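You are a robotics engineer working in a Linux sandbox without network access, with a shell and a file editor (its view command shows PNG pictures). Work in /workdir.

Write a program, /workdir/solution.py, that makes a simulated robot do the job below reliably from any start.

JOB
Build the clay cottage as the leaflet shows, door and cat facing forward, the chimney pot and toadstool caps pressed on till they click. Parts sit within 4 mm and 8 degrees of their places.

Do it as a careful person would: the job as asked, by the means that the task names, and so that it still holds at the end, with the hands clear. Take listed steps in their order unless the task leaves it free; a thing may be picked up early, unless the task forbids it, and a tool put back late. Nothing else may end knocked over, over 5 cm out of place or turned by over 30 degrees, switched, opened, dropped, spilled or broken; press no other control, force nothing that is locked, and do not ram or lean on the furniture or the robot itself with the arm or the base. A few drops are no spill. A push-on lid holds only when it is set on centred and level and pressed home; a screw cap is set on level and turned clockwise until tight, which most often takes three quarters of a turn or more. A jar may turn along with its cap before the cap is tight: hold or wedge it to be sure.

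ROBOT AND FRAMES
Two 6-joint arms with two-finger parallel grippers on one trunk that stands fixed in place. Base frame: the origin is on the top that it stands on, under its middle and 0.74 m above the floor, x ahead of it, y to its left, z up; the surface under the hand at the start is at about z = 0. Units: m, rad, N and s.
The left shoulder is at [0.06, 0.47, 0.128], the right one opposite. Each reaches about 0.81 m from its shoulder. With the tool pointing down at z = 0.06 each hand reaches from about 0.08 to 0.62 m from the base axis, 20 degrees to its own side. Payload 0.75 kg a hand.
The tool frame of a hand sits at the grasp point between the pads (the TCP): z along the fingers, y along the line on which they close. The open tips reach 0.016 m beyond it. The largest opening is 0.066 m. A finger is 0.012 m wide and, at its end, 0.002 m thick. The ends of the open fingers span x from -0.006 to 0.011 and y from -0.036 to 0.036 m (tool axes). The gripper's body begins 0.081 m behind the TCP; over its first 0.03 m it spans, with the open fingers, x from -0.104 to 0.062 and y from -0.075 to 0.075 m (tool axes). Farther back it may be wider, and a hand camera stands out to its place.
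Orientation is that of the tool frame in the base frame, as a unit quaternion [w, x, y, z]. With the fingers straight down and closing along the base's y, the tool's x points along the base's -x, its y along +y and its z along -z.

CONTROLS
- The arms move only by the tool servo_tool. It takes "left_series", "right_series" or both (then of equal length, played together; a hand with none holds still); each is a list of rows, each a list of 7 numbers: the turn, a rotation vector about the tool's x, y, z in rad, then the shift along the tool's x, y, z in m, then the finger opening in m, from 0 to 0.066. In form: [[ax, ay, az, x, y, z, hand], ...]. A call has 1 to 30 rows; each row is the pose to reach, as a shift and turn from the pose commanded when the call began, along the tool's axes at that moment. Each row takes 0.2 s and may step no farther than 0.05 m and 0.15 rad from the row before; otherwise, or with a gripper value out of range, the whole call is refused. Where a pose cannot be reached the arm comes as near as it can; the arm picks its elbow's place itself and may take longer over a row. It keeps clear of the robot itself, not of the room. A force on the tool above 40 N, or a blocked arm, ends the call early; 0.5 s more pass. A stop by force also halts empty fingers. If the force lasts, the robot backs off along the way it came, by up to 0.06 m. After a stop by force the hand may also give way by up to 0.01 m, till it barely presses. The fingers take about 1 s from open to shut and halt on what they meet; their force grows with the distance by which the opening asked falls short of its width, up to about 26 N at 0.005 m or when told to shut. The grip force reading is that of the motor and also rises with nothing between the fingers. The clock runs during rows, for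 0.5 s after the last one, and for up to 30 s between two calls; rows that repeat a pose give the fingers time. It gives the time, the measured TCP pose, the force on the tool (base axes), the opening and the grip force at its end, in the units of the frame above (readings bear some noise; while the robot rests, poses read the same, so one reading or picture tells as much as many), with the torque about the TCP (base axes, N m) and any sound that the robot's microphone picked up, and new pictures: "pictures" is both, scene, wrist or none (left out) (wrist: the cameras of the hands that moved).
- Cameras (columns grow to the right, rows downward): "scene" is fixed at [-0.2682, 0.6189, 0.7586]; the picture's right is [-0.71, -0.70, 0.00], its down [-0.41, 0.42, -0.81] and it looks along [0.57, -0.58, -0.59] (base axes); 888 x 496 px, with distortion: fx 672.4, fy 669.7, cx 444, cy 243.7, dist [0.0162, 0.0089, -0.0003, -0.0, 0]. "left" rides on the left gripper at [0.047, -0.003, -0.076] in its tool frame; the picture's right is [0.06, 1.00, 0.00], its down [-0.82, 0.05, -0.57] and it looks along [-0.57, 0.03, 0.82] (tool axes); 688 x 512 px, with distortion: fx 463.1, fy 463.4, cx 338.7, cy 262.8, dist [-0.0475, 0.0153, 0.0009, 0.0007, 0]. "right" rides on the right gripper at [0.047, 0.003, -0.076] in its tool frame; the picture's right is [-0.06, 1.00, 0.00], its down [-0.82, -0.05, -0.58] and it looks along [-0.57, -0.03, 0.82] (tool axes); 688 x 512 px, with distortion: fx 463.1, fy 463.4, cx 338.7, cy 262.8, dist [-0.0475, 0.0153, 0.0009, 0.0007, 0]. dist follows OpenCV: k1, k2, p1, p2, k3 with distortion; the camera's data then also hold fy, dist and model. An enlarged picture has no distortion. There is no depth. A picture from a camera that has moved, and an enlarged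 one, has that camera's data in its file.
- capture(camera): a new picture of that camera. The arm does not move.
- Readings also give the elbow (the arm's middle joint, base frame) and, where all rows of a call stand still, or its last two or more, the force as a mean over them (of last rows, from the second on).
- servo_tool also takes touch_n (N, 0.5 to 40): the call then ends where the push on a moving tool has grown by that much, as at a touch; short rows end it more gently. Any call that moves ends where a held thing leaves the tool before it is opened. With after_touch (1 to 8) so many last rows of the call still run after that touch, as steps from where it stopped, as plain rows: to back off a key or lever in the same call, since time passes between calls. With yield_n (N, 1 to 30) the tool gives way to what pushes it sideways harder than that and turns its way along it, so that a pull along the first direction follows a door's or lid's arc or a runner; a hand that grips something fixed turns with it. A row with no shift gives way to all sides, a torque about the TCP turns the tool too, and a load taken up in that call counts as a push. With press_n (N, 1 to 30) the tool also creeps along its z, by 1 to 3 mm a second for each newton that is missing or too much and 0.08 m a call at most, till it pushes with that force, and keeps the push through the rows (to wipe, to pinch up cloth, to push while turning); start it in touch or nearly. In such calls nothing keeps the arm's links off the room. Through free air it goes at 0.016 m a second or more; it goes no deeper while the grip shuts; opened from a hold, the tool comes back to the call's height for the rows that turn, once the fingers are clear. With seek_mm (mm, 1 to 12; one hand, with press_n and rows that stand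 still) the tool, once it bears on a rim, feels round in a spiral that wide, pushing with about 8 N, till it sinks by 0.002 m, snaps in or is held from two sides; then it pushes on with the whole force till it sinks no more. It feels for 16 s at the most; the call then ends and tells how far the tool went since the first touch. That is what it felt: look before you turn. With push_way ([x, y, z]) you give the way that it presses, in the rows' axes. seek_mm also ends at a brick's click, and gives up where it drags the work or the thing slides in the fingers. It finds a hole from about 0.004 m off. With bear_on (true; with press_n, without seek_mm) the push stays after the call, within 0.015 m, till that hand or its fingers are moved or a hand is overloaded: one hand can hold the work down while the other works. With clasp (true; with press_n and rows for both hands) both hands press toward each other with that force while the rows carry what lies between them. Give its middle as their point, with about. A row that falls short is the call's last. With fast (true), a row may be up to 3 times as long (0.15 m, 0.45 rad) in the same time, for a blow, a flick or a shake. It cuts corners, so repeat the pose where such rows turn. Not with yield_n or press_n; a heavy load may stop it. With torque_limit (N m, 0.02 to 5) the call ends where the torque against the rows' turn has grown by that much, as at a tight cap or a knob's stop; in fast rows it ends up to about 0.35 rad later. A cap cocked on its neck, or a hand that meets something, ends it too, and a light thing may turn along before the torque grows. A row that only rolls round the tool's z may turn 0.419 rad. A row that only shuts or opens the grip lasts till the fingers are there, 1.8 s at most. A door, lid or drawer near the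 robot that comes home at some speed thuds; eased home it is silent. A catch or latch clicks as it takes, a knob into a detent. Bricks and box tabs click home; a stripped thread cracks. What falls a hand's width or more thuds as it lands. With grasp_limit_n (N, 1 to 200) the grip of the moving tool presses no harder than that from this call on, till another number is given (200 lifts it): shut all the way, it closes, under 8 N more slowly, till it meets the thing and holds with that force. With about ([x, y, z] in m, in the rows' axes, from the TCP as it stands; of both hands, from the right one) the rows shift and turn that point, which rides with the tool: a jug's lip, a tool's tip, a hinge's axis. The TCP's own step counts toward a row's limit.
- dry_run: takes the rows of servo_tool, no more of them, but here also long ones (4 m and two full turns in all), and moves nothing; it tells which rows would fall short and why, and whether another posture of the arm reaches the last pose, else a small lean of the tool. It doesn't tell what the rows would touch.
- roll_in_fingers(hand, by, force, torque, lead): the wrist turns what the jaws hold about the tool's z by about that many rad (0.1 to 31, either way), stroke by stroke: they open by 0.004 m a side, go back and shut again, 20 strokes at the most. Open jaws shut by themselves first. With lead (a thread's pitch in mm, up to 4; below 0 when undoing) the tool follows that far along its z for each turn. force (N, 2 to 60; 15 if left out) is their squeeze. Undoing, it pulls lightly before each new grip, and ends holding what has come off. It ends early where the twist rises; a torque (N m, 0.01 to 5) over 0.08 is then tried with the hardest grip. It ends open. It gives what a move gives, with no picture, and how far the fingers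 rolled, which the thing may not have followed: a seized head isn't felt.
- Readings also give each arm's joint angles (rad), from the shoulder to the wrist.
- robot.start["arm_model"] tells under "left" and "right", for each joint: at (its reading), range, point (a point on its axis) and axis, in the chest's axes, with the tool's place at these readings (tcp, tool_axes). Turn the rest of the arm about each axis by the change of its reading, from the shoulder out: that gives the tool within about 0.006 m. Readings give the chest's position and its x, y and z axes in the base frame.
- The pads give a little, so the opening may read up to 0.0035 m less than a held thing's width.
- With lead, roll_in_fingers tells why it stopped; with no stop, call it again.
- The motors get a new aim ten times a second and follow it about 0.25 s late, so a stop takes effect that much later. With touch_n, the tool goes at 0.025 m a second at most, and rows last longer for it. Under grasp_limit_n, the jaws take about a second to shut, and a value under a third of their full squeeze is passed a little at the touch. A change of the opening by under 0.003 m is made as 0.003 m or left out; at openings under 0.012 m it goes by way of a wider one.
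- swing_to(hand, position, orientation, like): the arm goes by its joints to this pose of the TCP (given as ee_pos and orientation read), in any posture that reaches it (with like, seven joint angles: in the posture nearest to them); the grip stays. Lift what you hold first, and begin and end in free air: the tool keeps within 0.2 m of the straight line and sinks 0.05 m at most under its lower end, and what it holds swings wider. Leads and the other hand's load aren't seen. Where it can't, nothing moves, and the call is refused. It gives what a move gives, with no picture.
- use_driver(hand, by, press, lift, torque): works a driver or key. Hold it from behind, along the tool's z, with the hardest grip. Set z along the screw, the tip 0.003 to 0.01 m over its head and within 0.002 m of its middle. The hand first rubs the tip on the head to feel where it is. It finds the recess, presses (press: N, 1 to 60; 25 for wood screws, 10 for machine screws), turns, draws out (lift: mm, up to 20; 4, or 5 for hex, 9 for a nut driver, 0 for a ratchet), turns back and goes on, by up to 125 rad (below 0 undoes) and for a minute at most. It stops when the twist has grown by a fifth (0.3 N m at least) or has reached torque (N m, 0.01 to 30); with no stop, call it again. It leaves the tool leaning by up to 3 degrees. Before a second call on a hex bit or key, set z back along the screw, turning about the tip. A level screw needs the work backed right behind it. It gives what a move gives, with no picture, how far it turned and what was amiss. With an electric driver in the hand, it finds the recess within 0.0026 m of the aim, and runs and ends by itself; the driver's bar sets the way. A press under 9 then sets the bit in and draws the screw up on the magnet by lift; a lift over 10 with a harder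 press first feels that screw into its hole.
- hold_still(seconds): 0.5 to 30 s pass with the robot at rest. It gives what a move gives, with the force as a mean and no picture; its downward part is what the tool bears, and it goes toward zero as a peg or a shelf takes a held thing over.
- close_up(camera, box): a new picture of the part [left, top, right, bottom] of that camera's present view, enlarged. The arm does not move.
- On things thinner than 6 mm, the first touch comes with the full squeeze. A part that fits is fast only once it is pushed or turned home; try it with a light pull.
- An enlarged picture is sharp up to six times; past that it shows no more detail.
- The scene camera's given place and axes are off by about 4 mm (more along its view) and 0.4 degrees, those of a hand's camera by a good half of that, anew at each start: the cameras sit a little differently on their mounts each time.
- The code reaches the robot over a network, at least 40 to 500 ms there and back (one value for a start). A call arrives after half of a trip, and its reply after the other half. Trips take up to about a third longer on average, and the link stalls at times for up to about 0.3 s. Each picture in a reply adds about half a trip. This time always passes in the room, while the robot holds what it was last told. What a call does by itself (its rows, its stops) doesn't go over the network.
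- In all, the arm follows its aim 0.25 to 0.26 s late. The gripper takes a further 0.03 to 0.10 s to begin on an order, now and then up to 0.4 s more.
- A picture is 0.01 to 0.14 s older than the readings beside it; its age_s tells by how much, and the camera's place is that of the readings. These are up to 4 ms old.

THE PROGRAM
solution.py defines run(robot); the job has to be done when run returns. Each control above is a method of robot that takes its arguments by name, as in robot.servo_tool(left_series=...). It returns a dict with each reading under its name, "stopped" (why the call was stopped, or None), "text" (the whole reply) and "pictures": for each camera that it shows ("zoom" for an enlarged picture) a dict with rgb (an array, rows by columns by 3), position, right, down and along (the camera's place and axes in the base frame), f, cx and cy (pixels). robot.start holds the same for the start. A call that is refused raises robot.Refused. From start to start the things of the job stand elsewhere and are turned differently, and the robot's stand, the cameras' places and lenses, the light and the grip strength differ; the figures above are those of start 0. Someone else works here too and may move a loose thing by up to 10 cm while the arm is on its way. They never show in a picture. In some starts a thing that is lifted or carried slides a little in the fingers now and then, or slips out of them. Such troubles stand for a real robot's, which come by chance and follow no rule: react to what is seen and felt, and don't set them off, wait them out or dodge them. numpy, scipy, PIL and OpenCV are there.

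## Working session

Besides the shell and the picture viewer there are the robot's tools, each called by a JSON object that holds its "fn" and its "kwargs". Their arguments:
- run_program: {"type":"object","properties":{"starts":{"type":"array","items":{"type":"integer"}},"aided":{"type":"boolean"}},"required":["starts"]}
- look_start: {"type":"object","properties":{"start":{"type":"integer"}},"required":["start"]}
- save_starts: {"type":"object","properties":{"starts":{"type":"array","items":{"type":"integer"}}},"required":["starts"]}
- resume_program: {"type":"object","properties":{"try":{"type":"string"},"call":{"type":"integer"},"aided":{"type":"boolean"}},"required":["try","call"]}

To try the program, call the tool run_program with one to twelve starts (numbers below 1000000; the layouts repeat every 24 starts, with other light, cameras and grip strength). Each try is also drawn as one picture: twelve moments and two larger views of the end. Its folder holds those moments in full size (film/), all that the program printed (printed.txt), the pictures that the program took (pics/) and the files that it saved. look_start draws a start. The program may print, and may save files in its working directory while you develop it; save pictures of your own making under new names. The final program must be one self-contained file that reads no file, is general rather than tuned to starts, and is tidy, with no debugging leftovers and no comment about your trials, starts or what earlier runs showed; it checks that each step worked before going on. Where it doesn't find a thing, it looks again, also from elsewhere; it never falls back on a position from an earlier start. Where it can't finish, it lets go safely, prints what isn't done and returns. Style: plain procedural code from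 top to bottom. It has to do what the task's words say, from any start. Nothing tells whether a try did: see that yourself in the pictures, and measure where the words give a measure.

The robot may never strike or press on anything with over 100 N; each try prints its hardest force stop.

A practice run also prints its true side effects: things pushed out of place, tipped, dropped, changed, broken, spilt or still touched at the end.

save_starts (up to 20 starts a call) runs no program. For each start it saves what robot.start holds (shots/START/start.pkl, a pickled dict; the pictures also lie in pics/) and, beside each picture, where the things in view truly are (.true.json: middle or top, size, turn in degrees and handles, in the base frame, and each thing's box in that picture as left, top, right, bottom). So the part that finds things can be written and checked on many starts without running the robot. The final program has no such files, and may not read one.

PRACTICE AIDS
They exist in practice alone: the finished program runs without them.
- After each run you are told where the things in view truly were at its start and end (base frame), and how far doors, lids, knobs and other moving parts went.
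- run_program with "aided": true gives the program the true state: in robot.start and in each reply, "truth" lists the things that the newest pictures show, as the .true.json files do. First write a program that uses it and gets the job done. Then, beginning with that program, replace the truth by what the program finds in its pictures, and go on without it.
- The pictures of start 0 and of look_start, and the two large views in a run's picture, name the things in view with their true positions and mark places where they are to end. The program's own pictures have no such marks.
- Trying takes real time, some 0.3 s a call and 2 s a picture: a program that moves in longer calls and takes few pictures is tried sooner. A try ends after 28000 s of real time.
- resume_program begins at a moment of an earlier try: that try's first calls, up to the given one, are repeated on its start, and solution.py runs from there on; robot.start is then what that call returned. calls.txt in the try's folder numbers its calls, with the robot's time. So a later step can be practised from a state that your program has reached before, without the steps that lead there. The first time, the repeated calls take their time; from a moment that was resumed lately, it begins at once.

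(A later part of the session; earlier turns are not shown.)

```bash
cd /workdir; sed -n 260,470p src/5_world.py
```

```text
def shaded(view, shade=0.4):
    """The picture, for a part that may be in the shade of a hand."""
    return Record(**{**vars(view), "shade": shade})


def locate(bench, view, thing, sliding=2.0, turning=1.5):
    """Fits a thing that stands on the table to a picture, if need be with all that it holds; None if too little shows."""
    pose, members = thing.local if thing.floor is None else on_table(thing.local, thing.kind, thing.floor), family(bench, thing)
    view, guess, cov = shaded(view, 0.4 * is_small(thing.kind)), inv(view.pose) @ pose, doubt(view, pose, sliding, turning)
    fit = track(view, guess, shape_of(bench, thing), cov, in_front(bench, view, thing))
    fits = [fit] if fit and fit.count > 60 else []
    if len(members) > 1 and not (fits and fit.score > 0.45):
        fit = track(view, guess, assembly(bench, thing), cov, in_front(bench, view, *members))
    fits += [fit] if fit and fit.count > 30 else []
    return max(fits, key=lambda fit: fit.score, default=None)


def good(fit):
    return fit is not None and fit.score > GOOD_FIT


def offset(part, local):
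    """The twist about its middle by which a part at this pose in its holder is off its place."""
    place = moved(part.seat.seat, part.seat.tight * (not part.clicked) * UP)
    return min((untwist(shift(*-part.kind.centre) @ inv(place @ spin) @ local @ shift(*part.kind.centre))
                for spin in variants(part.kind, 360)), key=lambda step: norm(step[3:]))


def out_of_place(part, local):
    """The roof is not keyed and can be centred again, so it is held to closer limits."""
    wrong, (aside, angle) = offset(part, local), (2.4, 4) if part.name == "roof" else (3.5, 7)
    return norm(wrong[:2]) > aside * MM or norm(wrong[:3]) > 3.8 * MM or norm(wrong[3:]) > angle * DEG


def fit_part(bench, view, part, local, cov):
    return track(shaded(view), inv(view.pose) @ pose_of(part.holder) @ local, part.kind.solids, cov, in_front(bench, view, part), 3.0)


def observe_part(bench, view, part):
    """Looks for a part in its holder and returns the best fit. In a snug seat it can only be in place or well out of it."""
    snug = part.name != "roof" and part.holder.name not in STORES
    fit = fit_part(bench, view, part, part.local, SNUG) if snug else None
    if not good(fit):
        roomy = spread(2.5, 2.5, 0.6, 0.7, 0.7, 3) if part.name == "roof" else SEATED * (4 if snug else 1)
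        fit = fit_part(bench, view, part, part.local, roomy)
        if good(fit):
            local = inv(pose_of(part.holder)) @ view.pose @ fit.seen
            part.local = local if not snug or out_of_place(part, local) else part.local
    return fit


def about_pinch(local, *sigmas):
    """The covariance of a held part's pose from its deviations in the tool's axes, turning about the fingertips."""
    return carried(spread(*sigmas), inv(local) @ shift(*PINCH))


def own_look(bench, view):
    """A hand's picture of its own load: the picture, the tool's pose in it and all that may hide the load."""
    arm = view.arm
    hiding = in_front(bench, view, *family(bench, arm.load)) + [(inv(arm.mount), fingers(arm.opening))]
    return Record(**{**vars(view), "free": np.ones_like(view.free), "shade": 0.7}), inv(arm.mount), hiding


def fit_load(part, looks, local, sigmas):
    """Fits a held part to one picture after the other; returns the sum of the scores and its pose in the tool's frame."""
    cov, worth = about_pinch(local, *sigmas), 0.0
    for view, tool, hiding in looks:
        fit = track(view, tool @ local, part.kind.solids, cov, hiding, 3.0)
        if fit and fit.score > 0.12:
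            local, worth = inv(tool) @ fit.seen, worth + fit.score
            cov = fit.cov + about_pinch(local, *STEADY)
    return worth, local


def observe_load(bench, view):
    """Refines from the hand's own picture how a part lies in the fingers; tells whether it lies about as it did."""
    part, looks = view.arm.load, [own_look(bench, view)]
    worth, local = fit_load(part, looks, part.taken, STEADY)
    if worth < 0.15 or fit_load(part, looks, part.taken, (3, 0.15, 3, 0.3, 8, 0.3))[0] > worth + 0.1 + 0.08 * part.alarms:
        return False
    part.local = local
    return True


def measure_load(bench, own, side):
    """Measures in a hand's own picture and one from the side how a part lies in the fingers; tells whether it could."""
    part, tool, hand = own.arm.load, inv(side.pose) @ own.arm.local, fingers(own.arm.opening)
    tips = track(side, tool, hand[:2], spread(3, 3, 3, 0.3, 0.3, 0.3), [(tool, hand[2:])], 3.0)
    if not good(tips):
        return False
    looks = [(shaded(side), tips.seen @ shift(z=-PAD_OVERHANG), [(tips.seen, hand + GRIPPER_BODY)]), own_look(bench, own)]
    guesses = [shift(*PINCH) @ turn("y", angle * DEG) @ shift(*-PINCH) @ part.taken for angle in (0, -12, 12, -25, 25, -40, 40, -60, 60)]
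    worth, local = fit_load(part, looks, part.taken, STEADY)
    fits = [fit_load(part, looks[::way], guess, (3, 0.1, 3, 0.2, 5, 0.2)) for guess in guesses for way in (1, -1)]
    fits = [fit_load(part, looks, guess, STEADY) for _, guess in sorted(fits, key=lambda fit: -fit[0])[:4]]
    best = max(fits, key=lambda fit: fit[0])
    if best[0] > max(1.2 * worth, 0.55):
        part.local = part.taken = best[1]
    return max(best[0], worth) > 0.55


# ---------------------------------------------------------------- parts that have fallen

LOOK_ALIKE = {"white": ("cream", "steel"), "cream": ("steel",), "slate": ("steel",), "orange": ("red",), "red": ("orange",)}
FLIPS = [turn("z", k * np.pi / 2) @ turn("x", over) for k in range(4) for over in (0, np.pi)]


def novelty(bench, view, colour):
    """Where the picture has a colour that neither the table nor the known things account for."""
    alike = (colour, "white", *LOOK_ALIKE.get(colour, ()))
    known = [(seen, [body for body in solids if body.colour in alike]) for seen, solids in in_front(bench, view)]
    own = colour_map(view, colour) * uncovered(view, known, 2)
    return own * np.clip((view.maps["tones"][..., 2] - 0.08) / 0.1, 0, 1).astype(np.float32) if colour == "cream" else own


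def evidence(bench, view, sort):
    """For each colour of a part, how much each pixel speaks for or against it. What may hide the part says little."""
    own = {colour: novelty(bench, view, colour) for colour in {body.colour for body in sort.solids} & set(COLOURS)}
    standing = [(seen, [body for body in solids if body.colour not in ("green", "wood")]) for seen, solids in in_front(bench, view)]
    hiding, any_own = 0.4 * (1 - uncovered(view, standing, 0)), np.max(list(own.values()), 0)
    return {colour: np.maximum(0.7 * any_own + 0.3 * own[colour], hiding) - 0.45 for colour in own}


def facets(sort, random, count=500):
    """Random points on the outside of a part, about its middle, with their normals and colours."""
    bodies = [(body, ConvexHull(body.points)) for body in sort.solids if not body.flat]
    corners = np.vstack([body.points[hull.simplices] for body, hull in bodies])
    areas = np.cumsum(norm(np.cross(corners[:, 1] - corners[:, 0], corners[:, 2] - corners[:, 0]), axis=1))
    k = np.searchsorted(areas, (np.arange(count) + 0.5) / count * areas[-1])
    points = np.sum(corners[k] * random.dirichlet([1, 1, 1], count)[..., None], 1)
    normals = np.vstack([hull.equations[:, :3] for _, hull in bodies])[k]
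    colours = np.concatenate([[body.colour] * len(hull.simplices) for body, hull in bodies])[k]
    outer = np.all([((points + normals * MM) @ body.planes[:, :3].T + body.planes[:, 3]).max(1) > 0 for body, _ in bodies], 0)
    return points[outer] - sort.centre, normals[outer], colours[outer]


def tumble(bench, views, name, start, depth):
    """How well and in which pose a part near a point covers the patches of its colours, by a narrowing random search.

    The point may be wrong by the given depth along the first picture's line of sight.
    """
    sort, random = KINDS[name], np.random.default_rng(0)
    (points, normals, colours), maps = facets(sort, random), [evidence(bench, view, sort) for view in views]
    rests = Rotation.from_matrix([rest[:3, :3] for rest in resting_poses(name, True)])
    turns = Rotation.concatenate([Rotation.random(2000, 0), rests[random.integers(len(rests), size=2000)]])
    middles = start + unit(views[0].pose[:3, 3] - start) * random.uniform(-depth, depth, (4000, 1))
    middles += random.normal(0, min(sort.radius, depth) / 4, (4000, 3))
    for width in np.geomspace(0.3, 0.02, 9):
        matrices = turns.as_matrix()
        places = (middles[:, None] + points @ matrices.transpose(0, 2, 1)).astype(np.float32)
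        worth = -30 * np.maximum(-places[..., 2], 0).sum(1)
        for view, images in zip(views, maps):
            facing = np.maximum(np.einsum("pij,pi->pj", matrices, unit(view.pose[:3, 3] - middles)) @ normals.T, 0)
            pixels = project(view, apply(inv(view.pose).astype(np.float32), places))
            blur = 0.3 * width * sort.radius * view.focal / norm(view.pose[:3, 3] - start)
            for colour in set(colours):
                own = colours == colour
                worth += np.sum(sample(cv2.GaussianBlur(images[colour], (0, 0), blur), pixels[:, own]) * facing[:, own], 1)
        best = np.argsort(-worth)[:60]
        cover, pose = 8 * worth[best[0]] / len(views) / len(points), frame(matrices[best[0]], middles[best[0]]) @ shift(*-sort.centre)
        again, jitter = np.r_[best, np.repeat(best, 25)], np.r_[np.zeros((60, 6)), random.normal(0, width, (1500, 6))]
        middles, turns = middles[again] + jitter[:, :3] * sort.radius / 2, Rotation.from_rotvec(jitter[:, 3:]) * turns[again]
    return cover, pose


def rests_on(pose, sort, floor):
    """Tells whether a part lies about squarely on a top at this height."""
    change = on_table(pose, sort, floor) - pose
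    return abs(change[:3, 0 if sort.symmetry else 2:3]).max() < 0.05 and abs(apply(change, sort.centre)[2]) < 0.003


def fit_loose(bench, views, part, guess):
    """Fits a part to the pictures from a rough pose, also turned over or round, or set squarely on the table or a board."""
    sort, middle = part.kind, apply(guess, part.kind.centre)
    pivot = shift(*middle - PINCH)
    looks = [(shaded(view), inv(view.pose) @ pivot, in_front(bench, view, part)) for view in views]
    poses = [guess @ shift(*sort.centre) @ flip @ shift(*-sort.centre) for flip in (FLIPS if sort.symmetry else FLIPS[:2])]
    poses += [] if sort.symmetry else [shift(*middle - sort.centre)]
    fits = []
    for pose, floor in product(poses, (None, 0.0, 0.016)):
        pose = pose if floor is None else on_table(pose, sort, floor)
        if norm(apply(pose, sort.centre) - middle) < 0.02:
            local = inv(pivot) @ pose
            for sigmas in ((3.5, 3.5, 3.5, 6, 6, 6), (0.8, 0.8, 0.8, 2, 2, 2)):
                worth, local = fit_load(part, looks, local, np.multiply(sigmas, 1 if floor is None else (1, 1, 0.3, 0.05, 0.05, 1)))
            match = np.mean([colour_match(view, tool @ local, sort.solids) for view, tool, _ in looks])
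            square = floor is not None and rests_on(pivot @ local, sort, floor)
            fits.append(Record(score=worth / len(views), pose=pivot @ local, floor=floor if square else None, merit=match / 2 + 0.1 * square))
    return max(fits, key=lambda fit: fit.score + fit.merit)


def make_out(bench, views, part, start):
    """The best fit of a part that lies anyhow near a point; None if it does not seem to be there."""
    first = tumble(bench, views, part.name, start, 0.05)
    cover, pose = max(first, tumble(bench, views, part.name, apply(first[1], part.kind.centre), 0.006), key=lambda fit: fit[0])
    fit = fit_loose(bench, views, part, pose) if cover > 0.2 else None
    return fit if fit and fit.score > 0.3 else None


def settle(bench, part, fit):
    """Notes where a part has been found, which may be in a socket for it."""
    part.local, part.floor = fit.pose, fit.floor
    for holder in bench.things:
        for place in empty_sockets(bench, holder) if not holder.lost else ():
            seat = seat_pose(holder, place)
            if place.holds == part.name and norm(apply(seat, part.kind.centre) - middle_of(part)) < 0.005 and fit.pose[2, 2] > 0.98:
                part.holder, part.local, part.seat, part.clicked = holder, inv(pose_of(holder)) @ fit.pose, place, False
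```

```bash
cd /workdir; cat src/6_plans.py src/8_job.py
```

```text
# ---------------------------------------------------------------- grips and free ways

def grips(height, width, headings, tilts, cost=0.0, at=(0, 0), rolls=(0,), leeway=0.0):
    """Ways to hold a part: the tool's pose in the part's frame, with the fingertips at this height."""
    return [Record(width=width * MM, cost=cost + (tilt / 25) ** 2, leeway=leeway * MM,
                   tool=shift(at[0] * MM, at[1] * MM, height * MM) @ turn("z", heading * DEG) @ turn("y", np.pi - tilt * DEG)
                   @ turn("z", roll * DEG) @ shift(*-PINCH))
            for heading, tilt, roll in product(headings, tilts, rolls)]


def edge_grips(height, width, headings):
    """Ways to hold by its edges a thin part that lies flat, with the fingertips just clear of what it lies on."""
    return [grip for heading, tilt in product(headings, SLANTS)
            for grip in grips(height, width, [heading], [tilt], at=(0, -1.8 * np.sign(tilt * (180 - heading))), leeway=-1.5)]


TAKING_GAP, LEAVING_GAP = 0.012, 0.008  # how much wider than a part the fingers open
EASY_CARRY = 12
TABLE_SPOTS = [np.array([x, y, 0]) for x in np.arange(0.10, 0.46, 0.015) for y in np.arange(-0.36, 0.14, 0.015)]
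TILTS = (0, -10, 10, -20, 20, -30, 30)
SLANTS = (-45, 45, -55, 55, -35, 35, -90, 90)
GRIPS = {
    "light": grips(13.5, 38, [0], TILTS[:5]),
    "log": grips(46, 14, [0], TILTS),
    "wall": grips(46, 6, [0], TILTS),
    "door": grips(46, 6, [0, 180], TILTS),
    "roof": grips(43, 12, [0, 180], TILTS[:5], at=(1, 0)) + grips(44.5, 12, [0, 180], TILTS[5:], at=(1, 0)),
    "pot": grips(13, 17.8, [0], (-75, -65, -55, -45), -4) + grips(13, 17.8, [0], (-110, -90), -7) + grips(13, 17.8, [0], TILTS[:3] + (45, 55)),
    "stem": grips(21, 14, [0], TILTS),
    "cap": grips(2.5, 32, [0], TILTS[:5]),
    "cat": grips(20, 19.7, [90, 270], TILTS),
    "fence": grips(22, 43.7, [90], TILTS + (-40, 40)),
}
SPARE_GRIPS = {  # for a part that lies awkwardly or has fallen over
    "light": grips(11, 38, [0], SLANTS),
    "log": grips(46, 14, [0], SLANTS),
    "wall": grips(59, 6, [0], TILTS, 3) + edge_grips(48, 52, [90]),
    "door": grips(59, 6, [0, 180], TILTS, 3) + edge_grips(48, 52, [90, 270]),
    "roof": [],
    "pot": grips(13, 17.8, [0], (70, 90, 110, -125, 125, -135, 135, -145, 145), -7) + grips(13, 26, [0], [90], -7, rolls=(-90, 90)),
    "stem": grips(27, 14, [0], TILTS + SLANTS),
    "cap": [],
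    "cat": grips(20, 19.7, [90, 270], SLANTS) + grips(26, 18, [0, 180], SLANTS + TILTS, 2, (0, -0.5)),
    "fence": grips(29, 43.7, [90], TILTS + SLANTS, 2) + edge_grips(26, 43.7, [90]),
}

ROBOT_SKIN = skin([solid(rod(0, 0, 0, 38, 50), "black"), solid(rod(0, 0, 38, 85, 38), "black"),
                   solid(np.vstack([ring(0, 0, 60, 27), ring(-110, 0, 480, 27)]), "black")]
                  + [solid(rod(60, y, low, high, radius), "black")
                     for y in (-470, 470) for low, high, radius in ((0, 22, 108), (22, 85, 72), (85, 170, 55))], 0.012)
# The controller keeps a hand off the arms' feet and the trunk: a point of the tool, one of the robot, and about their least distance.
GUARDS = np.array([[*point, 60, y, 13, least] for y in (-470, 470) for point, least in (((0, 30, -25), 152), ((0, -30, -25), 152), ((-20, 0, -150), 215))]
                  + [[-10, 0, -65, x, 0, z, 120] for x, z in ((0, 50), (-55, 170))]) * MM
HAND_SKIN = skin(fingers(WIDE_OPEN) + GRIPPER_BODY, 0.015)


def obstacles(bench, *ignored):
    """Points on all that the hand must stay clear of."""
    return np.vstack([ROBOT_SKIN] + [apply(pose_of(thing), thing.kind.skin) for thing in bench.things
                                     if not thing.lost and not any(thing is other for other in ignored)])


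def other_arm(bench, arm):
    return bench.arms["left" if arm.side == "right" else "right"]


def around_arm(bench, arm):
    """The obstacles for a hand on its way, among them the other hand."""
    return np.vstack([obstacles(bench, *(family(bench, arm.load) if arm.load else ())), apply(other_arm(bench, arm).local, HAND_SKIN)])


def hand_shape(opening, load=None):
    """The solids of the hand, each with the room that it needs beyond that of the fingertips."""
    solids = [(body, np.eye(4), room * MM) for body, room in zip(fingers(opening) + GRIPPER_BODY, (0, 0, 2, 2, 2, 2, 3, 3, 3, 6))]
    return solids + [(body, load.local, 0) for body in (load.kind.solids if load else []) if not body.flat]


def guard_room(tool):
    """How far the hand is from where the controller stops it, give or take 15 mm."""
    return np.min(norm(apply(tool, GUARDS[:, :3]) - GUARDS[:, 3:6], axis=1) - GUARDS[:, 6])


def clearance(tool, shape, points):
    """About how far the hand is from the table, the robot's guards and the points, up to 30 mm."""
    least = min(0.03, guard_room(tool) + 0.018)
    points = apply(inv(tool), points[np.sum((points - apply(tool, -0.07 * UP)) ** 2, 1) < 0.22 ** 2])
    for body, pose, room in shape:
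        least = min(least, apply(tool @ pose, body.points)[:, 2].min() + 0.003 - room)
        near = points[np.sum((points - apply(pose, body.centre)) ** 2, 1) < (body.radius + 0.03) ** 2]
        if len(near):
            least = min(least, (apply(inv(pose), near) @ body.planes[:, :3].T + body.planes[:, 3]).max(1).min() - room)
    return least


def stance_cost(arm, tool, shape, points, leeway=0.0):
    """How awkward it is to work with the tool at this pose, and to come and go."""
    glance = (tool @ arm.mount)[2, 2]
    if tool[2, 2] > 0.01 or glance > 0.05:
        return np.inf
    poses = [tool, tool @ shift(z=-0.02), tool @ shift(z=-0.05), moved(tool, 0.02 * UP), moved(tool, 0.05 * UP)]
    angles = [inverse(arm.side, pose) for pose in poses + [moved(tool, min(0.1, 0.19 - tool[2, 3]) * UP)]]
    room, stretch = min(joint_room(q - arm.offsets) for q in angles), max(1.05 - angles[4][2], 0)
    if room < 0.06 or stretch > 0.4 or np.ptp(angles, axis=0).max() > 1:
        return np.inf
    gap = min(clearance(pose, shape, points) for pose in poses) - leeway
    if gap < 0.0015:
        return np.inf
    failures = sum(norm(pose[:3, 3] - tool[:3, 3]) < 0.12 and np.sum(pose[:3, :3] * tool[:3, :3]) > 2.88 for pose in arm.failures)
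    if failures > 2:
        return np.inf
    cramped = 0.012 / gap + 0.35 / room + 80 * stretch ** 2 + 300 * max(0.012 - guard_room(tool), 0)
    return cramped + 0.05 * angles[0][5] ** 2 + 8 * max(glance + 0.4, 0) + 8 * failures


def best_stance(arm, sort, pose, tool, shape, points, leeway=0.0):
    """The cost and the equivalent pose of the part at which a grip is least awkward. The fingers close about level."""
    poses = [pose @ spin for spin in variants(sort) if abs((pose @ spin @ tool)[2, 1]) < (0.7 if sort.symmetry else 0.14)]
    return min(((stance_cost(arm, pose @ tool, shape, points, leeway), pose) for pose in poses), key=lambda item: item[0], default=(np.inf, pose))


def seat_pose(holder, place):
    """Where a part comes to rest when it is put in a place."""
    return place.seat if holder is None else moved(pose_of(holder) @ place.seat, place.tight * UP)


def standoff(arm, poses, shape, points):
    """The first of these poses that is well clear of everything, or else the last that the arm reaches."""
    poses = [pose for pose in poses if joint_room(inverse(arm.side, pose) - arm.offsets) > 0.03] or poses[:1]
    return next((pose for pose in poses if clearance(pose, shape, points) > 0.012), poses[-1])


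def stances(part, pose, options, points, gap):
    """The cost and the part's equivalent pose for each pair of arm and grip that can work at a pose."""
    found = []
    for arm, grip in options:
        if norm(pose[:3, 3] - SHOULDER[arm.side]) < 0.8:
            cost, spun = best_stance(arm, part.kind, pose, grip.tool, hand_shape(grip.width + gap), points, grip.leeway)
            found += [Record(arm=arm, grip=grip, cost=cost, spin=inv(pose) @ spun)] if cost < np.inf else []
    return found


def best_carry(part, known, pose, points, gap):
    """The cheapest of the stances known for one end of a carry, counting its other end at this pose too."""
    carries = [Record(**{**vars(one), "cost": one.grip.cost + one.cost + other.cost})
               for one in known for other in stances(part, pose, [(one.arm, one.grip)], points, gap)]
    return min(carries, key=lambda carry: carry.cost, default=None)


def free_spots(part, points, spots=TABLE_SPOTS):
    """Some of these spots on which a part would stand clear of the points, those that both hands reach first."""
    needed, ranked, chosen = norm(part.kind.points[:, :2], axis=1).max() + 0.012, [], []
    for spot in spots:
        room = norm(points[(points[:, 2] > spot[2] + 0.005) & (points[:, 2] < 0.2), :2] - spot[:2], axis=1).min() - needed
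        reach = max(norm(spot[:2] - shoulder[:2]) for shoulder in SHOULDER.values())
        ranked += [(reach - min(room, 0.03), spot)] if room > 0 else []
    for _, spot in sorted(ranked, key=lambda item: item[0]):
        if len(chosen) < 8 and all(norm(spot - other) > 0.035 for other in chosen):
            chosen.append(spot)
    return chosen


def table_stops(part, points, rests, spots=TABLE_SPOTS):
    return [(None, Record(seat=moved(rest, spot), depth=0, tight=0, floor=spot[2])) for spot in free_spots(part, points, spots) for rest in rests]


def stopovers(bench, part, points):
    """Free places where a part can wait for another grip or hand, the handiest first: holders and sockets."""
    fitting = ("door", "wall") if part.name in ("door", "wall") else ("fence", "door", "wall") if part.name == "fence" else (part.name,)
    stops = [(store, place) for store in bench.things if store.name in STORES for place in empty_sockets(bench, store) if place.holds in fitting]
    if part.name in ("door", "wall", "fence", "log"):
        return stops
    on_rack = [apply(pose_of(the(bench, "rack")), np.array([0, y, 0.016])) for y in (-0.08, -0.06, -0.04) if part.name == "roof"]
    return table_stops(part, points, resting_poses(part.name, False), TABLE_SPOTS + on_rack)


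def present_hold(part):
    grip = Record(tool=inv(part.local), width=part.width, cost=0.0, leeway=-0.002)
    return Record(arm=part.holder, grip=grip, cost=0.0)


def by_stopovers(part, taking, leaving, stops, points):
    """Routes from these stances through a stopover to those: each one's cost and first carry, and where that goes."""
    routes = []
    for tried, (store, stop) in enumerate(stops if taking and leaving else ()):
        if tried >= 6 and any(route.cost < EASY_CARRY + tried / 2 for route in routes):
            break
        second = best_carry(part, leaving, seat_pose(store, stop), points, TAKING_GAP)
        first = second and best_carry(part, taking, seat_pose(store, stop), points, LEAVING_GAP)
        routes += [Record(cost=first.cost + second.cost + 2, carry=first, holder=store, place=stop)] if first else []
    return routes


def plan_step(bench, part, holder, place, avoid=None):
    """The next carry of a part toward its place: straight there, or to a stopover, or round where it lies."""
    points, goal, routes = obstacles(bench, part), seat_pose(holder, place), []
    for choice in (GRIPS[part.name], GRIPS[part.name] + SPARE_GRIPS[part.name]):
        options = list(product(bench.arms.values(), choice))
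        taking = [present_hold(part)] if is_held(bench, part) else stances(part, pose_of(part), options, points, TAKING_GAP)
        direct = best_carry(part, taking, goal, points, LEAVING_GAP)
        routes += [Record(cost=direct.cost, carry=direct, holder=holder, place=place)] if direct else []
        if not direct or direct.cost > EASY_CARRY or place is avoid:
            routes += by_stopovers(part, taking, stances(part, goal, options, points, LEAVING_GAP), stopovers(bench, part, points), points)
        if any(route.cost < 2 * EASY_CARRY for route in routes):
            break
    if not routes and pose_of(part)[2, 2] < 0.7:
        ends = (stances(part, seat_pose(*stop), options, points, LEAVING_GAP) for stop in stopovers(bench, part, points))
        rests = [rest for rest in resting_poses(part.name, True) if rest[2, 2] < 0.7]
        routes = by_stopovers(part, taking, next(filter(None, ends), []), table_stops(part, points, rests), points)
    if not routes:
        part.lost = part.holder is None
        raise Trouble("no hand can carry the " + part.name + " to its place")
    best = min(routes, key=lambda route: route.cost + 100 * (route.place is avoid))
    return best.carry, best.holder, best.place


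def swing_between(bench, arm, start, end):
    """Swings from these joint angles to those. A wide swing that the controller refuses is made in steps."""
    try:
        swing(bench, arm, forward(arm.side, end))
    except bench.robot.Refused:
        if abs(end - start).max() < 1.2:
            raise
        for part in (1 / 3, 2 / 3, 1):
            swing(bench, arm, forward(arm.side, start + (end - start) * part))


def travel(bench, arm, goal):
    """Takes the hand to a pose in free air, over the things that are in the way."""
    shape, points = hand_shape(arm.asked if not arm.load else arm.opening, arm.load), around_arm(bench, arm)
    ends = [inverse(arm.side, pose) for pose in (arm.local, goal)]
    margin = min(0.018, *[clearance(pose, shape, points) - 0.002 for pose in (arm.local, goal)])
    ways = [[]]
    for height in (0.10, 0.13, 0.16, 0.19, 0.22, 0.26, 0.30):
        raised = [inverse(arm.side, moved(pose, (height - pose[2, 3]) * UP)) for pose in (arm.local, goal) if pose[2, 3] < height - 0.01]
        ways.append([np.clip(q, JOINT_LOW + 0.06, JOINT_HIGH - 0.06) for q in raised])
    ways += [way[:1] + [np.array([(ends[0][0] + ends[1][0]) / 2, -0.35, 1.75, 0, 1.7, (ends[0][5] + ends[1][5]) / 2])] + way[1:] for way in ways[3:]]
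    for way in ways:
        legs = list(zip([ends[0]] + way, way + [ends[1]]))
        steps = (a + (b - a) * part for a, b in legs for part in np.linspace(0, 1, int(np.abs(b - a).max() / 0.05) + 3))
        if all(clearance(forward(arm.side, q), shape, points) > margin for q in steps):
            arm.parked = False
            try:
                for start, end in legs:
                    swing_between(bench, arm, start, end)
                return
            except bench.robot.Refused:
                if end is ends[1]:
                    break
    arm.failures.append(goal)
    raise NoWay("there is no free way for the " + arm.side + " hand")


# ---------------------------------------------------------------- the job

# The leaflet's order, in three stages. The cottage is looked over after each.
STAGES = (("light", "log", "door", "wall"), ("roof", "pot"), ("stem", "cap", "cat", "fence"))
LEAFLET = sum(STAGES, ())


def make_safe(bench):
    """After a trouble: lifts the hands off the work, and opens those that are empty."""
    for arm in bench.arms.values():
        if not arm.load and arm.asked == 0:
            set_fingers(bench, arm, arm.opening + TAKING_GAP)
        if arm.local[2, 3] < 0.17:
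            glide(bench, arm, moved(arm.local, 0.045 * UP), 0.008, free=False)
        if not arm.load and arm.asked < WIDE_OPEN:
            set_fingers(bench, arm, WIDE_OPEN)


def carry(bench, part, holder, place):
    """Takes a part one step toward its place: there, or to a stopover."""
    if is_held(bench, part):
        check_grip(part.holder)
        if not part.steady:
            examine(bench, part.holder)
    elif part.name in OTHER_WAYS and part.holder is None and not part.known_way_round:
        check_way_round(bench, part)
    plan, store, stop = plan_step(bench, part, holder, place, part.misfits[-1] if len(part.misfits) > 3 else None)
    if not is_held(bench, part):
        if part.name == "roof" and stop is place:
            scout(bench, plan.arm, holder, place)
        pick(bench, part, plan)
        if part.floor is None:
            part.floor, part.steady = 0.0, False
            return
    part.misfits.append(stop)
    if put(bench, part, store, stop):
        part.misfits = []


def is_fitted(part):
    in_cottage = part.seat is not None and base_of(part).name == "lawn"
    return in_cottage and not out_of_place(part, part.local) and (part.clicked or not part.seat.tight)


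def open_places(bench, names):
    """The places of the cottage for such parts that still need work, in the leaflet's order, each with the part in it."""
    cottage = family(bench, the(bench, "lawn"))
    places = [(holder, place, None) for holder in cottage for place in empty_sockets(bench, holder)]
    places += [(part.holder, part.seat, part) for part in cottage[1:] if not is_fitted(part)]
    return sorted([item for item in places if item[1].holds in names], key=lambda item: (LEAFLET.index(item[1].holds), item[2] is None))


def next_part(bench, name):
    parts = [thing for thing in bench.things if thing.name == name and base_of(thing).name != "lawn"]
    return min(parts, key=lambda part: (not is_held(bench, part), norm(middle_of(part) - SHOULDER["right"])))


def work(bench, names):
    """Does the next thing that these parts need. A part in the fingers comes first."""
    held = [arm.load for arm in bench.arms.values() if arm.load]
    for thing in bench.things:
        if thing.lost and thing.holder is None:
            find(bench, thing)
    places = [item for item in open_places(bench, [held[0].name]) if item[2] is None] if held else open_places(bench, names)
    for holder, place, part in places[:1]:
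        if part is None:
            carry(bench, next_part(bench, place.holds), holder, place)
        elif not out_of_place(part, part.local):
            press(bench, part)
        elif part.name == "roof":
            centre_roof(bench, part)
        else:
            carry(bench, part, holder, place)


def inspect(bench):
    """Looks the cottage over from two sides. A part that should show well and does not is looked for."""
    lawn = the(bench, "lawn")
    arm, parts = nearer_arm(bench, middle_of(lawn)), family(bench, lawn)[1:]
    park(bench, other_arm(bench, arm))
    fits, roofs = [], []
    for around in (-60, 60):
        view = look_at(bench, arm, middle_of(lawn) + 0.03 * UP, 0.3, around)
        update_base(bench, view, lawn)
        fits.append([observe_part(bench, view, part) for part in parts])
        roofs.append([part.local for part in parts if part.name == "roof"])
    for first, second in zip(*roofs):
        the(bench, "roof").local = between(first, second, 0.5)
    for part, views in zip(parts, zip(*fits)):
        if not any(map(good, views)) and any(fit and fit.share > 0.5 for fit in views):
            confirm(bench, arm, part)


def build(bench, names):
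    """Works until a look at the cottage shows all these parts in place, and tries again after troubles."""
    troubles = []
    for _ in range(100):
        try:
            if not open_places(bench, names):
                inspect(bench)
                if not open_places(bench, names):
                    return
            work(bench, names)
            troubles = []
        except Trouble as trouble:
            troubles.append(str(trouble))
            if troubles.count(str(trouble)) > 4:
                raise
            print("Trying again, because", trouble)
            with suppress(Trouble):
                make_safe(bench)
    raise Trouble("the tries are used up")


def set_down(bench, arm):
    """Puts the hand's load down at a stopover or, failing that, on the nearest free spot of the table."""
    part, points = arm.load, obstacles(bench, arm.load)
    for store, stop in stopovers(bench, part, points)[:20]:
        with suppress(Trouble):
            if arm.load is None or put(bench, part, store, stop):
                return
    if arm.load:
        spot = min(free_spots(part, points), key=lambda spot: norm(spot - middle_of(part)))
        travel(bench, arm, pointing(spot + 0.12 * UP, bearing(arm, spot)))
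        glide(bench, arm, moved(arm.local, -apply(pose_of(part), part.kind.points)[:, 2].min() * UP), 0.005, free=False)
        lose(part)
        let_go(bench, arm, part)


def clear_hands(bench):
    for arm in sorted(bench.arms.values(), key=lambda arm: arm.load is None):
        with suppress(Trouble, bench.robot.Refused):
            make_safe(bench)
            if arm.load:
                set_down(bench, arm)
        with suppress(Trouble, bench.robot.Refused):
            park(bench, arm)


def run(robot):
    bench = Record(robot=robot, arms={side: new_arm(side, robot.start) for side in SHOULDER}, things=[], clicks=0)
    note(bench, robot.start)
    try:
        survey(bench)
        for stage in range(len(STAGES)):
            build(bench, sum(STAGES[:stage + 1], ()))
        print("The cottage is built.")
    except (Trouble, robot.Refused) as trouble:
        undone = [part.name for part in bench.things if part.name in LEAFLET and not is_fitted(part)] + missing(bench)
        print("Stopping, because", trouble)
        print("Not done:", ", ".join(name for name in undone if name in LEAFLET) or "the last check")
    clear_hands(bench)
```

```bash
cd /workdir; cat src/7_handling.py
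```

```text
# ---------------------------------------------------------------- taking stock

KIT = {"lawn": 1, "rack": 1, "stand": 1, "roof": 1, "leaflet": 1, "cap": 2, "cat": 1, "pot": 1, "light": 1, "stem": 2}
# Where each camera looks to see its side of the table: x, y, distance, heading and tilt.
SURVEY = {
    "left": [(0.43, 0.22, 0.36, -10, -5), (0.40, 0.02, 0.36, -45, 0), (0.24, 0.08, 0.30, -110, -10),
             (0.10, 0.16, 0.34, -70, -20), (0.24, 0.10, 0.28, -20, 5)],
    "right": [(0.42, -0.46, 0.36, 0, -15), (0.38, -0.31, 0.34, 50, -15), (0.22, -0.42, 0.32, -15, -20), (0.18, -0.31, 0.30, 70, -10),
              (0.05, -0.24, 0.34, 120, -15), (0.23, -0.13, 0.32, 100, 5), (0.22, 0.03, 0.34, 65, 10), (0.28, -0.17, 0.30, 10, -20),
              (0.44, -0.14, 0.36, 45, 0)],
}


def viewpoint(arm, target, distance, heading, tilt):
    """The pose of the tool from which its camera sees a point just above the gap between the fingers."""
    tool = pointing((0, 0, 0), heading, tilt)
    return moved(tool, target - apply(tool @ arm.mount, np.array([0, -0.14, 1]) * distance))


def bearing(arm, point):
    return np.arctan2(*(point - SHOULDER[arm.side])[1::-1])


def park(bench, arm):
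    if not arm.parked:
        travel(bench, arm, pointing((0.28, SHOULDER[arm.side][1], 0.26)))
        arm.parked = True


def look_at(bench, arm, target, distance=0.3, around=0):
    """A picture of a point, taken from about so many degrees round from the arm's own side."""
    shape, points = hand_shape(WIDE_OPEN, arm.load), around_arm(bench, arm)
    options = product(range(-120, 121, 20), range(-20, 50, 10))
    for heading, tilt in sorted(options, key=lambda option: abs(option[0] - around) / 2 + abs(option[1] + 10)):
        tool = viewpoint(arm, target, distance, bearing(arm, target) + heading * DEG, tilt * DEG)
        if joint_room(inverse(arm.side, tool) - arm.offsets) > 0.1 and clearance(tool, shape, points) > 0.025:
            with suppress(NoWay):
                travel(bench, arm, tool)
                return snap(bench, arm)
    raise NoWay("the " + arm.side + " camera cannot look there")


def nearer_arm(bench, point):
    return bench.arms["left" if point[1] > 0.08 else "right"]


def missing(bench):
    return [name for name, count in KIT.items() if sum(thing.name == name for thing in bench.things) < count]


def survey(bench):
    views, sightings = [], []
    for side, arm in bench.arms.items():
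        calibrate_mount(arm, view_of(arm, bench.robot.start["pictures"][side]))
        for x, y, distance, heading, tilt in SURVEY[side]:
            swing(bench, arm, viewpoint(arm, np.array([x, y, 0]), distance, heading * DEG, tilt * DEG))
            views.append(snap(bench, arm))
        swing(bench, arm, pointing((0.28, SHOULDER[side][1], 0.26)))
    for name, count in KIT.items():
        take_stock(bench, views, name, count, sightings)
    for around, side in product((70, -70), ("right", "left")):
        for x, y, *_ in SURVEY[side]:
            if missing(bench):
                park(bench, other_arm(bench, bench.arms[side]))
                views.append(look_at(bench, bench.arms[side], np.array([x, y, 0]), 0.3, around))
                for name in missing(bench):
                    take_stock(bench, views[-1:], name, KIT[name], sightings)
    if set(missing(bench)) - {"leaflet"}:
        raise Trouble("not found: " + ", ".join(missing(bench)))
    calibrate(bench, sightings)


def spot_part(bench, view, part, tried):
    """Looks from several sides at each patch of a picture that might be a lost part; tells whether one was."""
    starts = [np.r_[place, part.kind.centre[2]] for place in patches(view, novelty(bench, view, part.kind.colour) > 0.5, part.name)]
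    guesses = [(tumble(bench, [view], part.name, start, 0.02)[0], start) for start in starts if all(norm(start - other) > 0.015 for other in tried)]
    for cover, start in sorted(guesses, key=lambda guess: -guess[0]):
        if cover > 0.3:
            views = [view]
            for around in (0, -65, 65):
                with suppress(NoWay):
                    views.append(look_at(bench, view.arm, start, 0.22 + part.kind.radius, around))
            tried.append(start)
            fit = make_out(bench, views, part, start)
            if fit:
                settle(bench, part, fit)
                return True
    return False


def spot_lawn(bench, view, lawn):
    """Tells whether the lawn, with all that is built on it, shows in a picture, and notes its place."""
    fits = search(bench, view, lawn.name, assembly(bench, lawn))
    if fits:
        lawn.local = on_table(view.pose @ max(fits, key=lambda fit: fit.score).seen, lawn.kind)
    return bool(fits)


def find(bench, thing):
    """Looks for a thing that is not where it was: first around that place, then all over the table."""
    last, members, tried = middle_of(thing) * [1, 1, 0], family(bench, thing), []
    for member in members:
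        member.lost, member.known_way_round = True, False
    looks = [(nearer_arm(bench, last).side, last, around) for around in (0, 70, -70)]
    looks += sorted([(side, np.array([x, y, 0]), 0) for side in SURVEY for x, y, *_ in SURVEY[side]], key=lambda look: norm(look[1] - last))
    for side, target, around in looks:
        with suppress(NoWay):
            park(bench, other_arm(bench, bench.arms[side]))
            view = look_at(bench, bench.arms[side], target, 0.34, around)
            if spot_lawn(bench, view, thing) if thing.name == "lawn" else spot_part(bench, view, thing, tried):
                for member in members:
                    member.lost = False
                return
    raise Trouble("the " + thing.name + " is nowhere to be seen")


# ---------------------------------------------------------------- picking and placing

PRESSING = {"pot": (0.026, 0.013), "cap": (0.0168, 0.006)}  # the height at which the fingertips bear, and their opening
OTHER_WAYS = {  # turns about its middle after which a part looks much the same from afar
    "pot": [turn("x", np.pi)], "cat": [turn("z", k * np.pi / 2) for k in (1, 2, 3)], "roof": [turn("z", np.pi)]}


def check_way_round(bench, part):
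    """Takes a close look at a loose part, and turns its pose round if it then suits the picture better."""
    arm = nearer_arm(bench, middle_of(part))
    park(bench, other_arm(bench, arm))
    view = look_at(bench, arm, middle_of(part), 0.21 + part.kind.radius)
    update_base(bench, view, part)
    view = enlarge(bench, view, middle_of(part), 2.5) if part.kind.radius < 0.04 else view
    poses = [part.local @ shift(*part.kind.centre) @ flip @ shift(*-part.kind.centre) for flip in [np.eye(4)] + OTHER_WAYS[part.name]]
    fits = [track(view, inv(view.pose) @ pose, part.kind.solids, doubt(view, pose, 1.5, 6) + spread(0, 0, 0, 2, 2, 0), in_front(bench, view, part))
            for pose in poses]
    if not any(fits):
        raise Trouble("the " + part.name + " cannot be made out")
    part.local, part.known_way_round = view.pose @ max(filter(None, fits), key=lambda fit: fit.score + colour_match(view, fit.seen, part.kind.solids) / 2).seen, True


def check_grip(arm):
    """Makes sure that the load is still between the fingers; if not, it is lost somewhere below them."""
    part = arm.load
    if arm.opening < part.width - 0.004:
        lose(part)
        arm.load = None
        raise Trouble("the " + part.name + " has left the fingers")


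def check_load(bench, view):
    """Makes sure that the part is still in the fingers, and lies in them as it did."""
    part = view.arm.load
    check_grip(view.arm)
    if not observe_load(bench, view) and part.alarms < 3:
        part.alarms, part.steady = part.alarms + 1, False
        raise Trouble("the " + part.name + " may have slid in the fingers")


def examine(bench, arm):
    """Holds the load up to the other hand's camera, which sees from the side how it lies in the fingers."""
    other, side = other_arm(bench, arm), np.sign(SHOULDER[arm.side][1])
    for x, y in ((0.25, 0.05), (0.33, 0.12), (0.18, 0.08)):
        park(bench, other)
        place = np.array([x, y * side, 0.22])
        travel(bench, arm, pointing(place, bearing(other, place) - side * np.pi / 2))
        travel(bench, other, viewpoint(other, middle_of(arm.load), 0.19 + arm.load.kind.radius, bearing(other, place), 35 * DEG))
        own, side_view = snap(bench, arm), snap(bench, other)
        check_grip(arm)
        if measure_load(bench, own, side_view):
            break
    arm.load.steady = True
    park(bench, other)


def update_base(bench, view, base):
    """Brings a thing on the table up to date from a picture, in which it has to show about where it was."""
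    fit = locate(bench, view, base)
    if not good(fit):
        fit = max(filter(None, (fit, locate(bench, view, base, 7, 6))), key=lambda fit: fit.score, default=None)
    if good(fit) or (fit and fit.score > 0.17 and (base.name in STORES or is_small(base.kind))):
        base.local = view.pose @ fit.seen
    elif fit is None and view.arm.load and base.name == "lawn":
        witness(bench, view.arm, base)
    elif base.name not in STORES:
        lose(base)
        raise Trouble("the " + base.name + " is not where it was")


def witness(bench, arm, base):
    """Has the other hand's camera check that a thing which this hand's load hides is still in its place."""
    view = look_at(bench, other_arm(bench, arm), middle_of(base), 0.33)
    fit = locate(bench, view, base, 3, 2)
    if not good(fit) or norm(apply(view.pose @ fit.seen, base.kind.centre) - middle_of(base)) > 0.006:
        lose(base)
        raise Trouble("the " + base.name + " is not where it was")


def sight(bench, view, thing):
    """Brings the hand's load, a thing and what carries that thing up to date; tells whether the thing showed."""
    arm = view.arm
    if arm.load:
        check_load(bench, view)
    if thing is None:
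        return True
    base = base_of(thing)
    if arm.load and arm.load.name == "roof":
        if base.name == "lawn":
            witness(bench, arm, base)
        return True
    update_base(bench, view, base)
    if thing.name == "pot" and thing.holder:
        observe_part(bench, view, thing.holder)
    return thing is base or good(observe_part(bench, view, thing))


def confirm(bench, arm, part):
    """Makes sure that a part is where it was put, if need be from other sides."""
    if not sight(bench, snap(bench, arm), part):
        if not any(sight(bench, look_at(bench, arm, middle_of(part), 0.24, around), part) for around in (0, 70, -70)):
            lose(part)
            raise Trouble("the " + part.name + " is not where it was put")


def scout(bench, arm, holder, place):
    """Looks at a place with the empty hand that is going to bring a part there."""
    park(bench, other_arm(bench, arm))
    set_fingers(bench, arm, WIDE_OPEN)
    update_base(bench, look_at(bench, arm, seat_pose(holder, place)[:3, 3] - 0.04 * UP, 0.23), base_of(holder))


def miss(arm, goal, point):
    """Where a point of the tool is, as against its place when the tool is at the goal."""
    return apply(arm.local, point) - apply(goal, point)


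def grasp(bench, part, plan):
    """Looks at a part from close by and shuts the fingers on it."""
    arm, grip = plan.arm, plan.grip
    park(bench, other_arm(bench, arm))
    if arm.asked < WIDE_OPEN:
        set_fingers(bench, arm, WIDE_OPEN)
    planned = pose_of(part) @ plan.spin @ grip.tool
    travel(bench, arm, standoff(arm, [planned @ shift(z=-back) for back in np.arange(0.04, 0.12, 0.01)], hand_shape(WIDE_OPEN), obstacles(bench)))
    sight(bench, snap(bench, arm), part)
    spin = min(variants(part.kind, 360), key=lambda spin: norm((pose_of(part) @ spin @ grip.tool - planned)[:3, :3]))
    tool = pose_of(part) @ spin @ grip.tool
    if norm(untwist(inv(planned) @ tool) / [0.012, 0.012, 0.012, 0.3, 0.3, 0.3]) > 1:
        raise Trouble("the " + part.name + " lies otherwise than expected")
    set_fingers(bench, arm, grip.width + TAKING_GAP)
    glide(bench, arm, tool @ shift(z=-0.028))
    for _ in range(3):
        glide(bench, arm, tool @ shift(z=-0.012), 0.008)
        glide(bench, arm, tool, 0.004)
        if norm(miss(arm, tool, PINCH)) < 0.0014:
            break
    if norm(miss(arm, tool, PINCH)) > 0.003:
        arm.failures.append(tool)
        raise Trouble("something keeps the fingers from the " + part.name)
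    set_fingers(bench, arm, 0)
    if abs(arm.opening + 0.001 - grip.width) > 0.003:
        arm.failures.append(tool)
        lose(part)
        raise Trouble("the fingers have missed the " + part.name)
    part.local = part.taken = moved(inv(grip.tool), -(tool[:3, :3].T @ miss(arm, tool, PINCH)) * [1, 0, 1])
    part.holder, part.seat, part.width, part.steady, part.alarms, arm.load = arm, None, grip.width, True, 0, part


def pick(bench, part, plan):
    arm, depth = plan.arm, part.seat.depth if part.seat else 0
    grasp(bench, part, plan)
    glide(bench, arm, moved(arm.local, (depth + 0.008) * UP), 0.005, free=False)
    glide(bench, arm, moved(arm.local, 0.025 * UP))
    sight(bench, snap(bench, arm), None)


def check_way_down(arm, over, height):
    if miss(arm, over(height), arm.load.local[:3, 3])[2] > 0.0042:
        arm.load.steady, arm.trim = False, np.zeros(6)
        raise Trouble("something is in the way of the " + arm.load.name)


def descend(bench, arm, over):
    """Takes the held part down to 11 mm over its place; it passes what stands round that place only if it is well in line."""
    foot = arm.load.local[:3, 3]
    top = miss(arm, over(0), foot)[2]
    for again in range(4):
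        glide(bench, arm, over(top - 0.006), 0.004)
        if norm(miss(arm, over(0), foot)[:2]) < 0.0015 or again == 3:
            break
        glide(bench, arm, over(top + 0.002), 0.004)
    for height in [top - drop for drop in (0.016, 0.026) if top - drop > 0.03] + [0.011]:
        glide(bench, arm, over(height), 0.007)
        check_way_down(arm, over, height)


def line_up(bench, arm, over, aside, tries):
    """Brings the held part to 2 mm over its place, anew while it is too far to the side."""
    foot = arm.load.local[:3, 3]
    for again in range(tries):
        if miss(arm, over(0), foot)[2] < 0.008:
            glide(bench, arm, moved(over(0.011), aside), 0.003, free=again > 0)
        for height in (0.0055, 0.002):
            glide(bench, arm, moved(over(height), aside), 0.002)
            check_way_down(arm, over, height)
        if norm(miss(arm, moved(over(0), aside), foot)[:2]) < 0.0008 + 0.0001 * again:
            break


def sink(bench, arm, over, aside, full):
    """Pushes the held part down step by step, until it is in by the full depth or jams."""
    for depth in np.minimum((0.0035, 0.006, 0.0085, 0.0105, 0.012), full + 0.001):
        glide(bench, arm, moved(over(-depth), aside), 0.0013, free=False)
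        reached = -miss(arm, over(0), arm.load.local[:3, 3])[2]
        if reached > full - 0.0017 or depth - reached > 0.0028:
            break


def lower(bench, arm, over, place):
    """Lowers the held part into its place. If it jams it tries a little aside, then feels round. Tells whether it is in."""
    foot, aside, clicks = arm.load.local[:3, 3], np.zeros(3), bench.clicks
    for attempt in ("straight", "aside", "feeling"):
        if attempt == "feeling":
            glide(bench, arm, over(max(off[2], 0) + 0.002), 0.002, free=False)
            seek(bench, arm)
        else:
            line_up(bench, arm, over, aside, 4 if place.depth else 1)
            sink(bench, arm, over, aside, place.depth)
        check_grip(arm)
        off = miss(arm, over(0), foot)
        if bench.clicks > clicks or not place.depth or (0.55 * place.depth < -off[2] < place.depth + place.tight + 0.004 and norm(off[:2]) < 0.008):
            return True
        aside = -0.0006 * unit(off * [1, 1, 0])
    return False


def let_go(bench, arm, part):
    """Opens the fingers a little, draws them back and opens them wide."""
    arm.load = None
    set_fingers(bench, arm, part.width + LEAVING_GAP)
    glide(bench, arm, arm.local @ shift(z=-0.015), 0.005, free=False)
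    glide(bench, arm, arm.local @ shift(z=-0.035), free=False)
    set_fingers(bench, arm, WIDE_OPEN)


def spin_for(bench, part, holder, place):
    """The turn about its axis with which the held part goes best into a place."""
    hold = present_hold(part)
    found = stances(part, seat_pose(holder, place), [(hold.arm, hold.grip)], obstacles(bench, part), LEAVING_GAP)
    if not found:
        raise Trouble("the " + part.name + " cannot be put there as it is held")
    return found[0].spin


def put(bench, part, holder, place):
    """Lines the held part up over a place by sight, lowers it in and lets go; tells whether it went in."""
    arm, spin, clicks = part.holder, spin_for(bench, part, holder, place), bench.clicks

    def over(height):
        return moved(seat_pose(holder, place) @ spin, (place.depth + height) * UP) @ inv(part.local)

    park(bench, other_arm(bench, arm))
    hovers = [over(height) for height in np.arange(0.04, 0.1, 0.01)]
    travel(bench, arm, standoff(arm, hovers, hand_shape(arm.opening, part), obstacles(bench, *family(bench, part))))
    sight(bench, snap(bench, arm), holder)
    descend(bench, arm, over)
    sight(bench, snap(bench, arm), holder)
    if not lower(bench, arm, over, place):
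        glide(bench, arm, moved(arm.local, 0.015 * UP), 0.004, free=False)
        glide(bench, arm, hovers[0], 0.008, free=False)
        part.steady = False
        return False
    if place.depth:
        part.clicked = bench.clicks > clicks
        part.holder, part.local, part.seat = holder, moved(place.seat, place.tight * (not part.clicked) * UP) @ spin, place
    else:
        part.holder, part.local, part.floor = None, seat_pose(holder, place) @ spin, place.floor
    let_go(bench, arm, part)
    confirm(bench, arm, part)
    return True


def centre_roof(bench, roof):
    """Lifts the roof by a little and sets it down in the middle of the house."""
    lawn, place = roof.holder, roof.seat
    options = stances(roof, pose_of(roof), list(product(bench.arms.values(), GRIPS["roof"])), obstacles(bench, roof), TAKING_GAP)
    if not options:
        raise Trouble("no hand can reach the roof")
    plan = min(options, key=lambda plan: plan.cost + plan.grip.cost)
    grasp(bench, roof, plan)
    arm, goal = plan.arm, seat_pose(lawn, place) @ inv(roof.local)
    glide(bench, arm, moved(arm.local, 0.003 * UP), 0.001, free=False)
    for _ in range(4):
        for height in (0.0045, 0.0015):
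            glide(bench, arm, moved(goal, height * UP), 0.001)
        if norm(miss(arm, goal, PINCH)[:2]) < 0.0007:
            break
    glide(bench, arm, moved(goal, -0.0005 * UP), 0.001, free=False)
    roof.holder, roof.local, roof.seat = lawn, place.seat, place
    let_go(bench, arm, roof)
    confirm(bench, arm, roof)


def looks_home(bench, arm, part):
    """Tells from the side whether a part that was pressed has gone home."""
    view = look_at(bench, arm, middle_of(part), 0.22)
    sight(bench, view, part.holder)
    raised, home = [fit_part(bench, view, part, moved(part.seat.seat, lift * UP), SNUG) for lift in (part.seat.tight, 0)]
    return good(home) and home.score > (raised.score if raised else 0) + 0.15


def press(bench, part):
    """Presses a part down with the fingertips, harder and harder, until it clicks."""
    height, opening = PRESSING[part.name]
    options = list(product(bench.arms.values(), grips(height / MM, opening / MM, [0], TILTS)))
    plan = min(stances(part, pose_of(part), options, obstacles(bench, part), 0), key=lambda plan: plan.cost + 3 * plan.grip.cost, default=None)
    if plan is None:
        raise Trouble("no hand can press on the " + part.name)
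    arm, tool, clicks = plan.arm, pose_of(part) @ plan.spin @ plan.grip.tool, bench.clicks
    park(bench, other_arm(bench, arm))
    travel(bench, arm, moved(tool, 0.04 * UP))
    if not sight(bench, snap(bench, arm), part):
        confirm(bench, arm, part)
        travel(bench, arm, moved(tool, 0.04 * UP))
    set_fingers(bench, arm, opening)
    tool = moved(tool, apply(pose_of(part), height * UP) - apply(tool, PINCH))
    for gap in (0.02, 0.009, 0.003):
        glide(bench, arm, moved(tool, gap * UP), gap / 2)
    glide(bench, arm, moved(tool, -0.0015 * UP), 0.0015, free=False)
    start, lever = inverse(arm.side, arm.aim), jacobian(arm.side, arm.q)
    for force in range(3, 43, 3):
        start = start - np.linalg.solve(lever, np.r_[0.6 * miss(arm, tool, PINCH)[:2].clip(-0.001, 0.001), 0, 0, 0, 0]) * (force < 16)
        reply = play(bench, arm, [forward(arm.side, start - lever[2] / STIFFNESS * (force - rest)) for rest in (2, 1, 0, 0)])
        if bench.clicks > clicks or reply[arm.side + "_wrist_force"][2] > 34:
            break
    play(bench, arm, [forward(arm.side, start - lever[2] / STIFFNESS * force * k / 6) for k in range(5, -1, -1)])
    glide(bench, arm, moved(arm.local, 0.04 * UP), 0.008, free=False)
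    set_fingers(bench, arm, WIDE_OPEN)
    part.clicked = bench.clicks > clicks or looks_home(bench, arm, part)
    part.local = moved(part.seat.seat, part.seat.tight * (not part.clicked) * UP)
    confirm(bench, arm, part)
```

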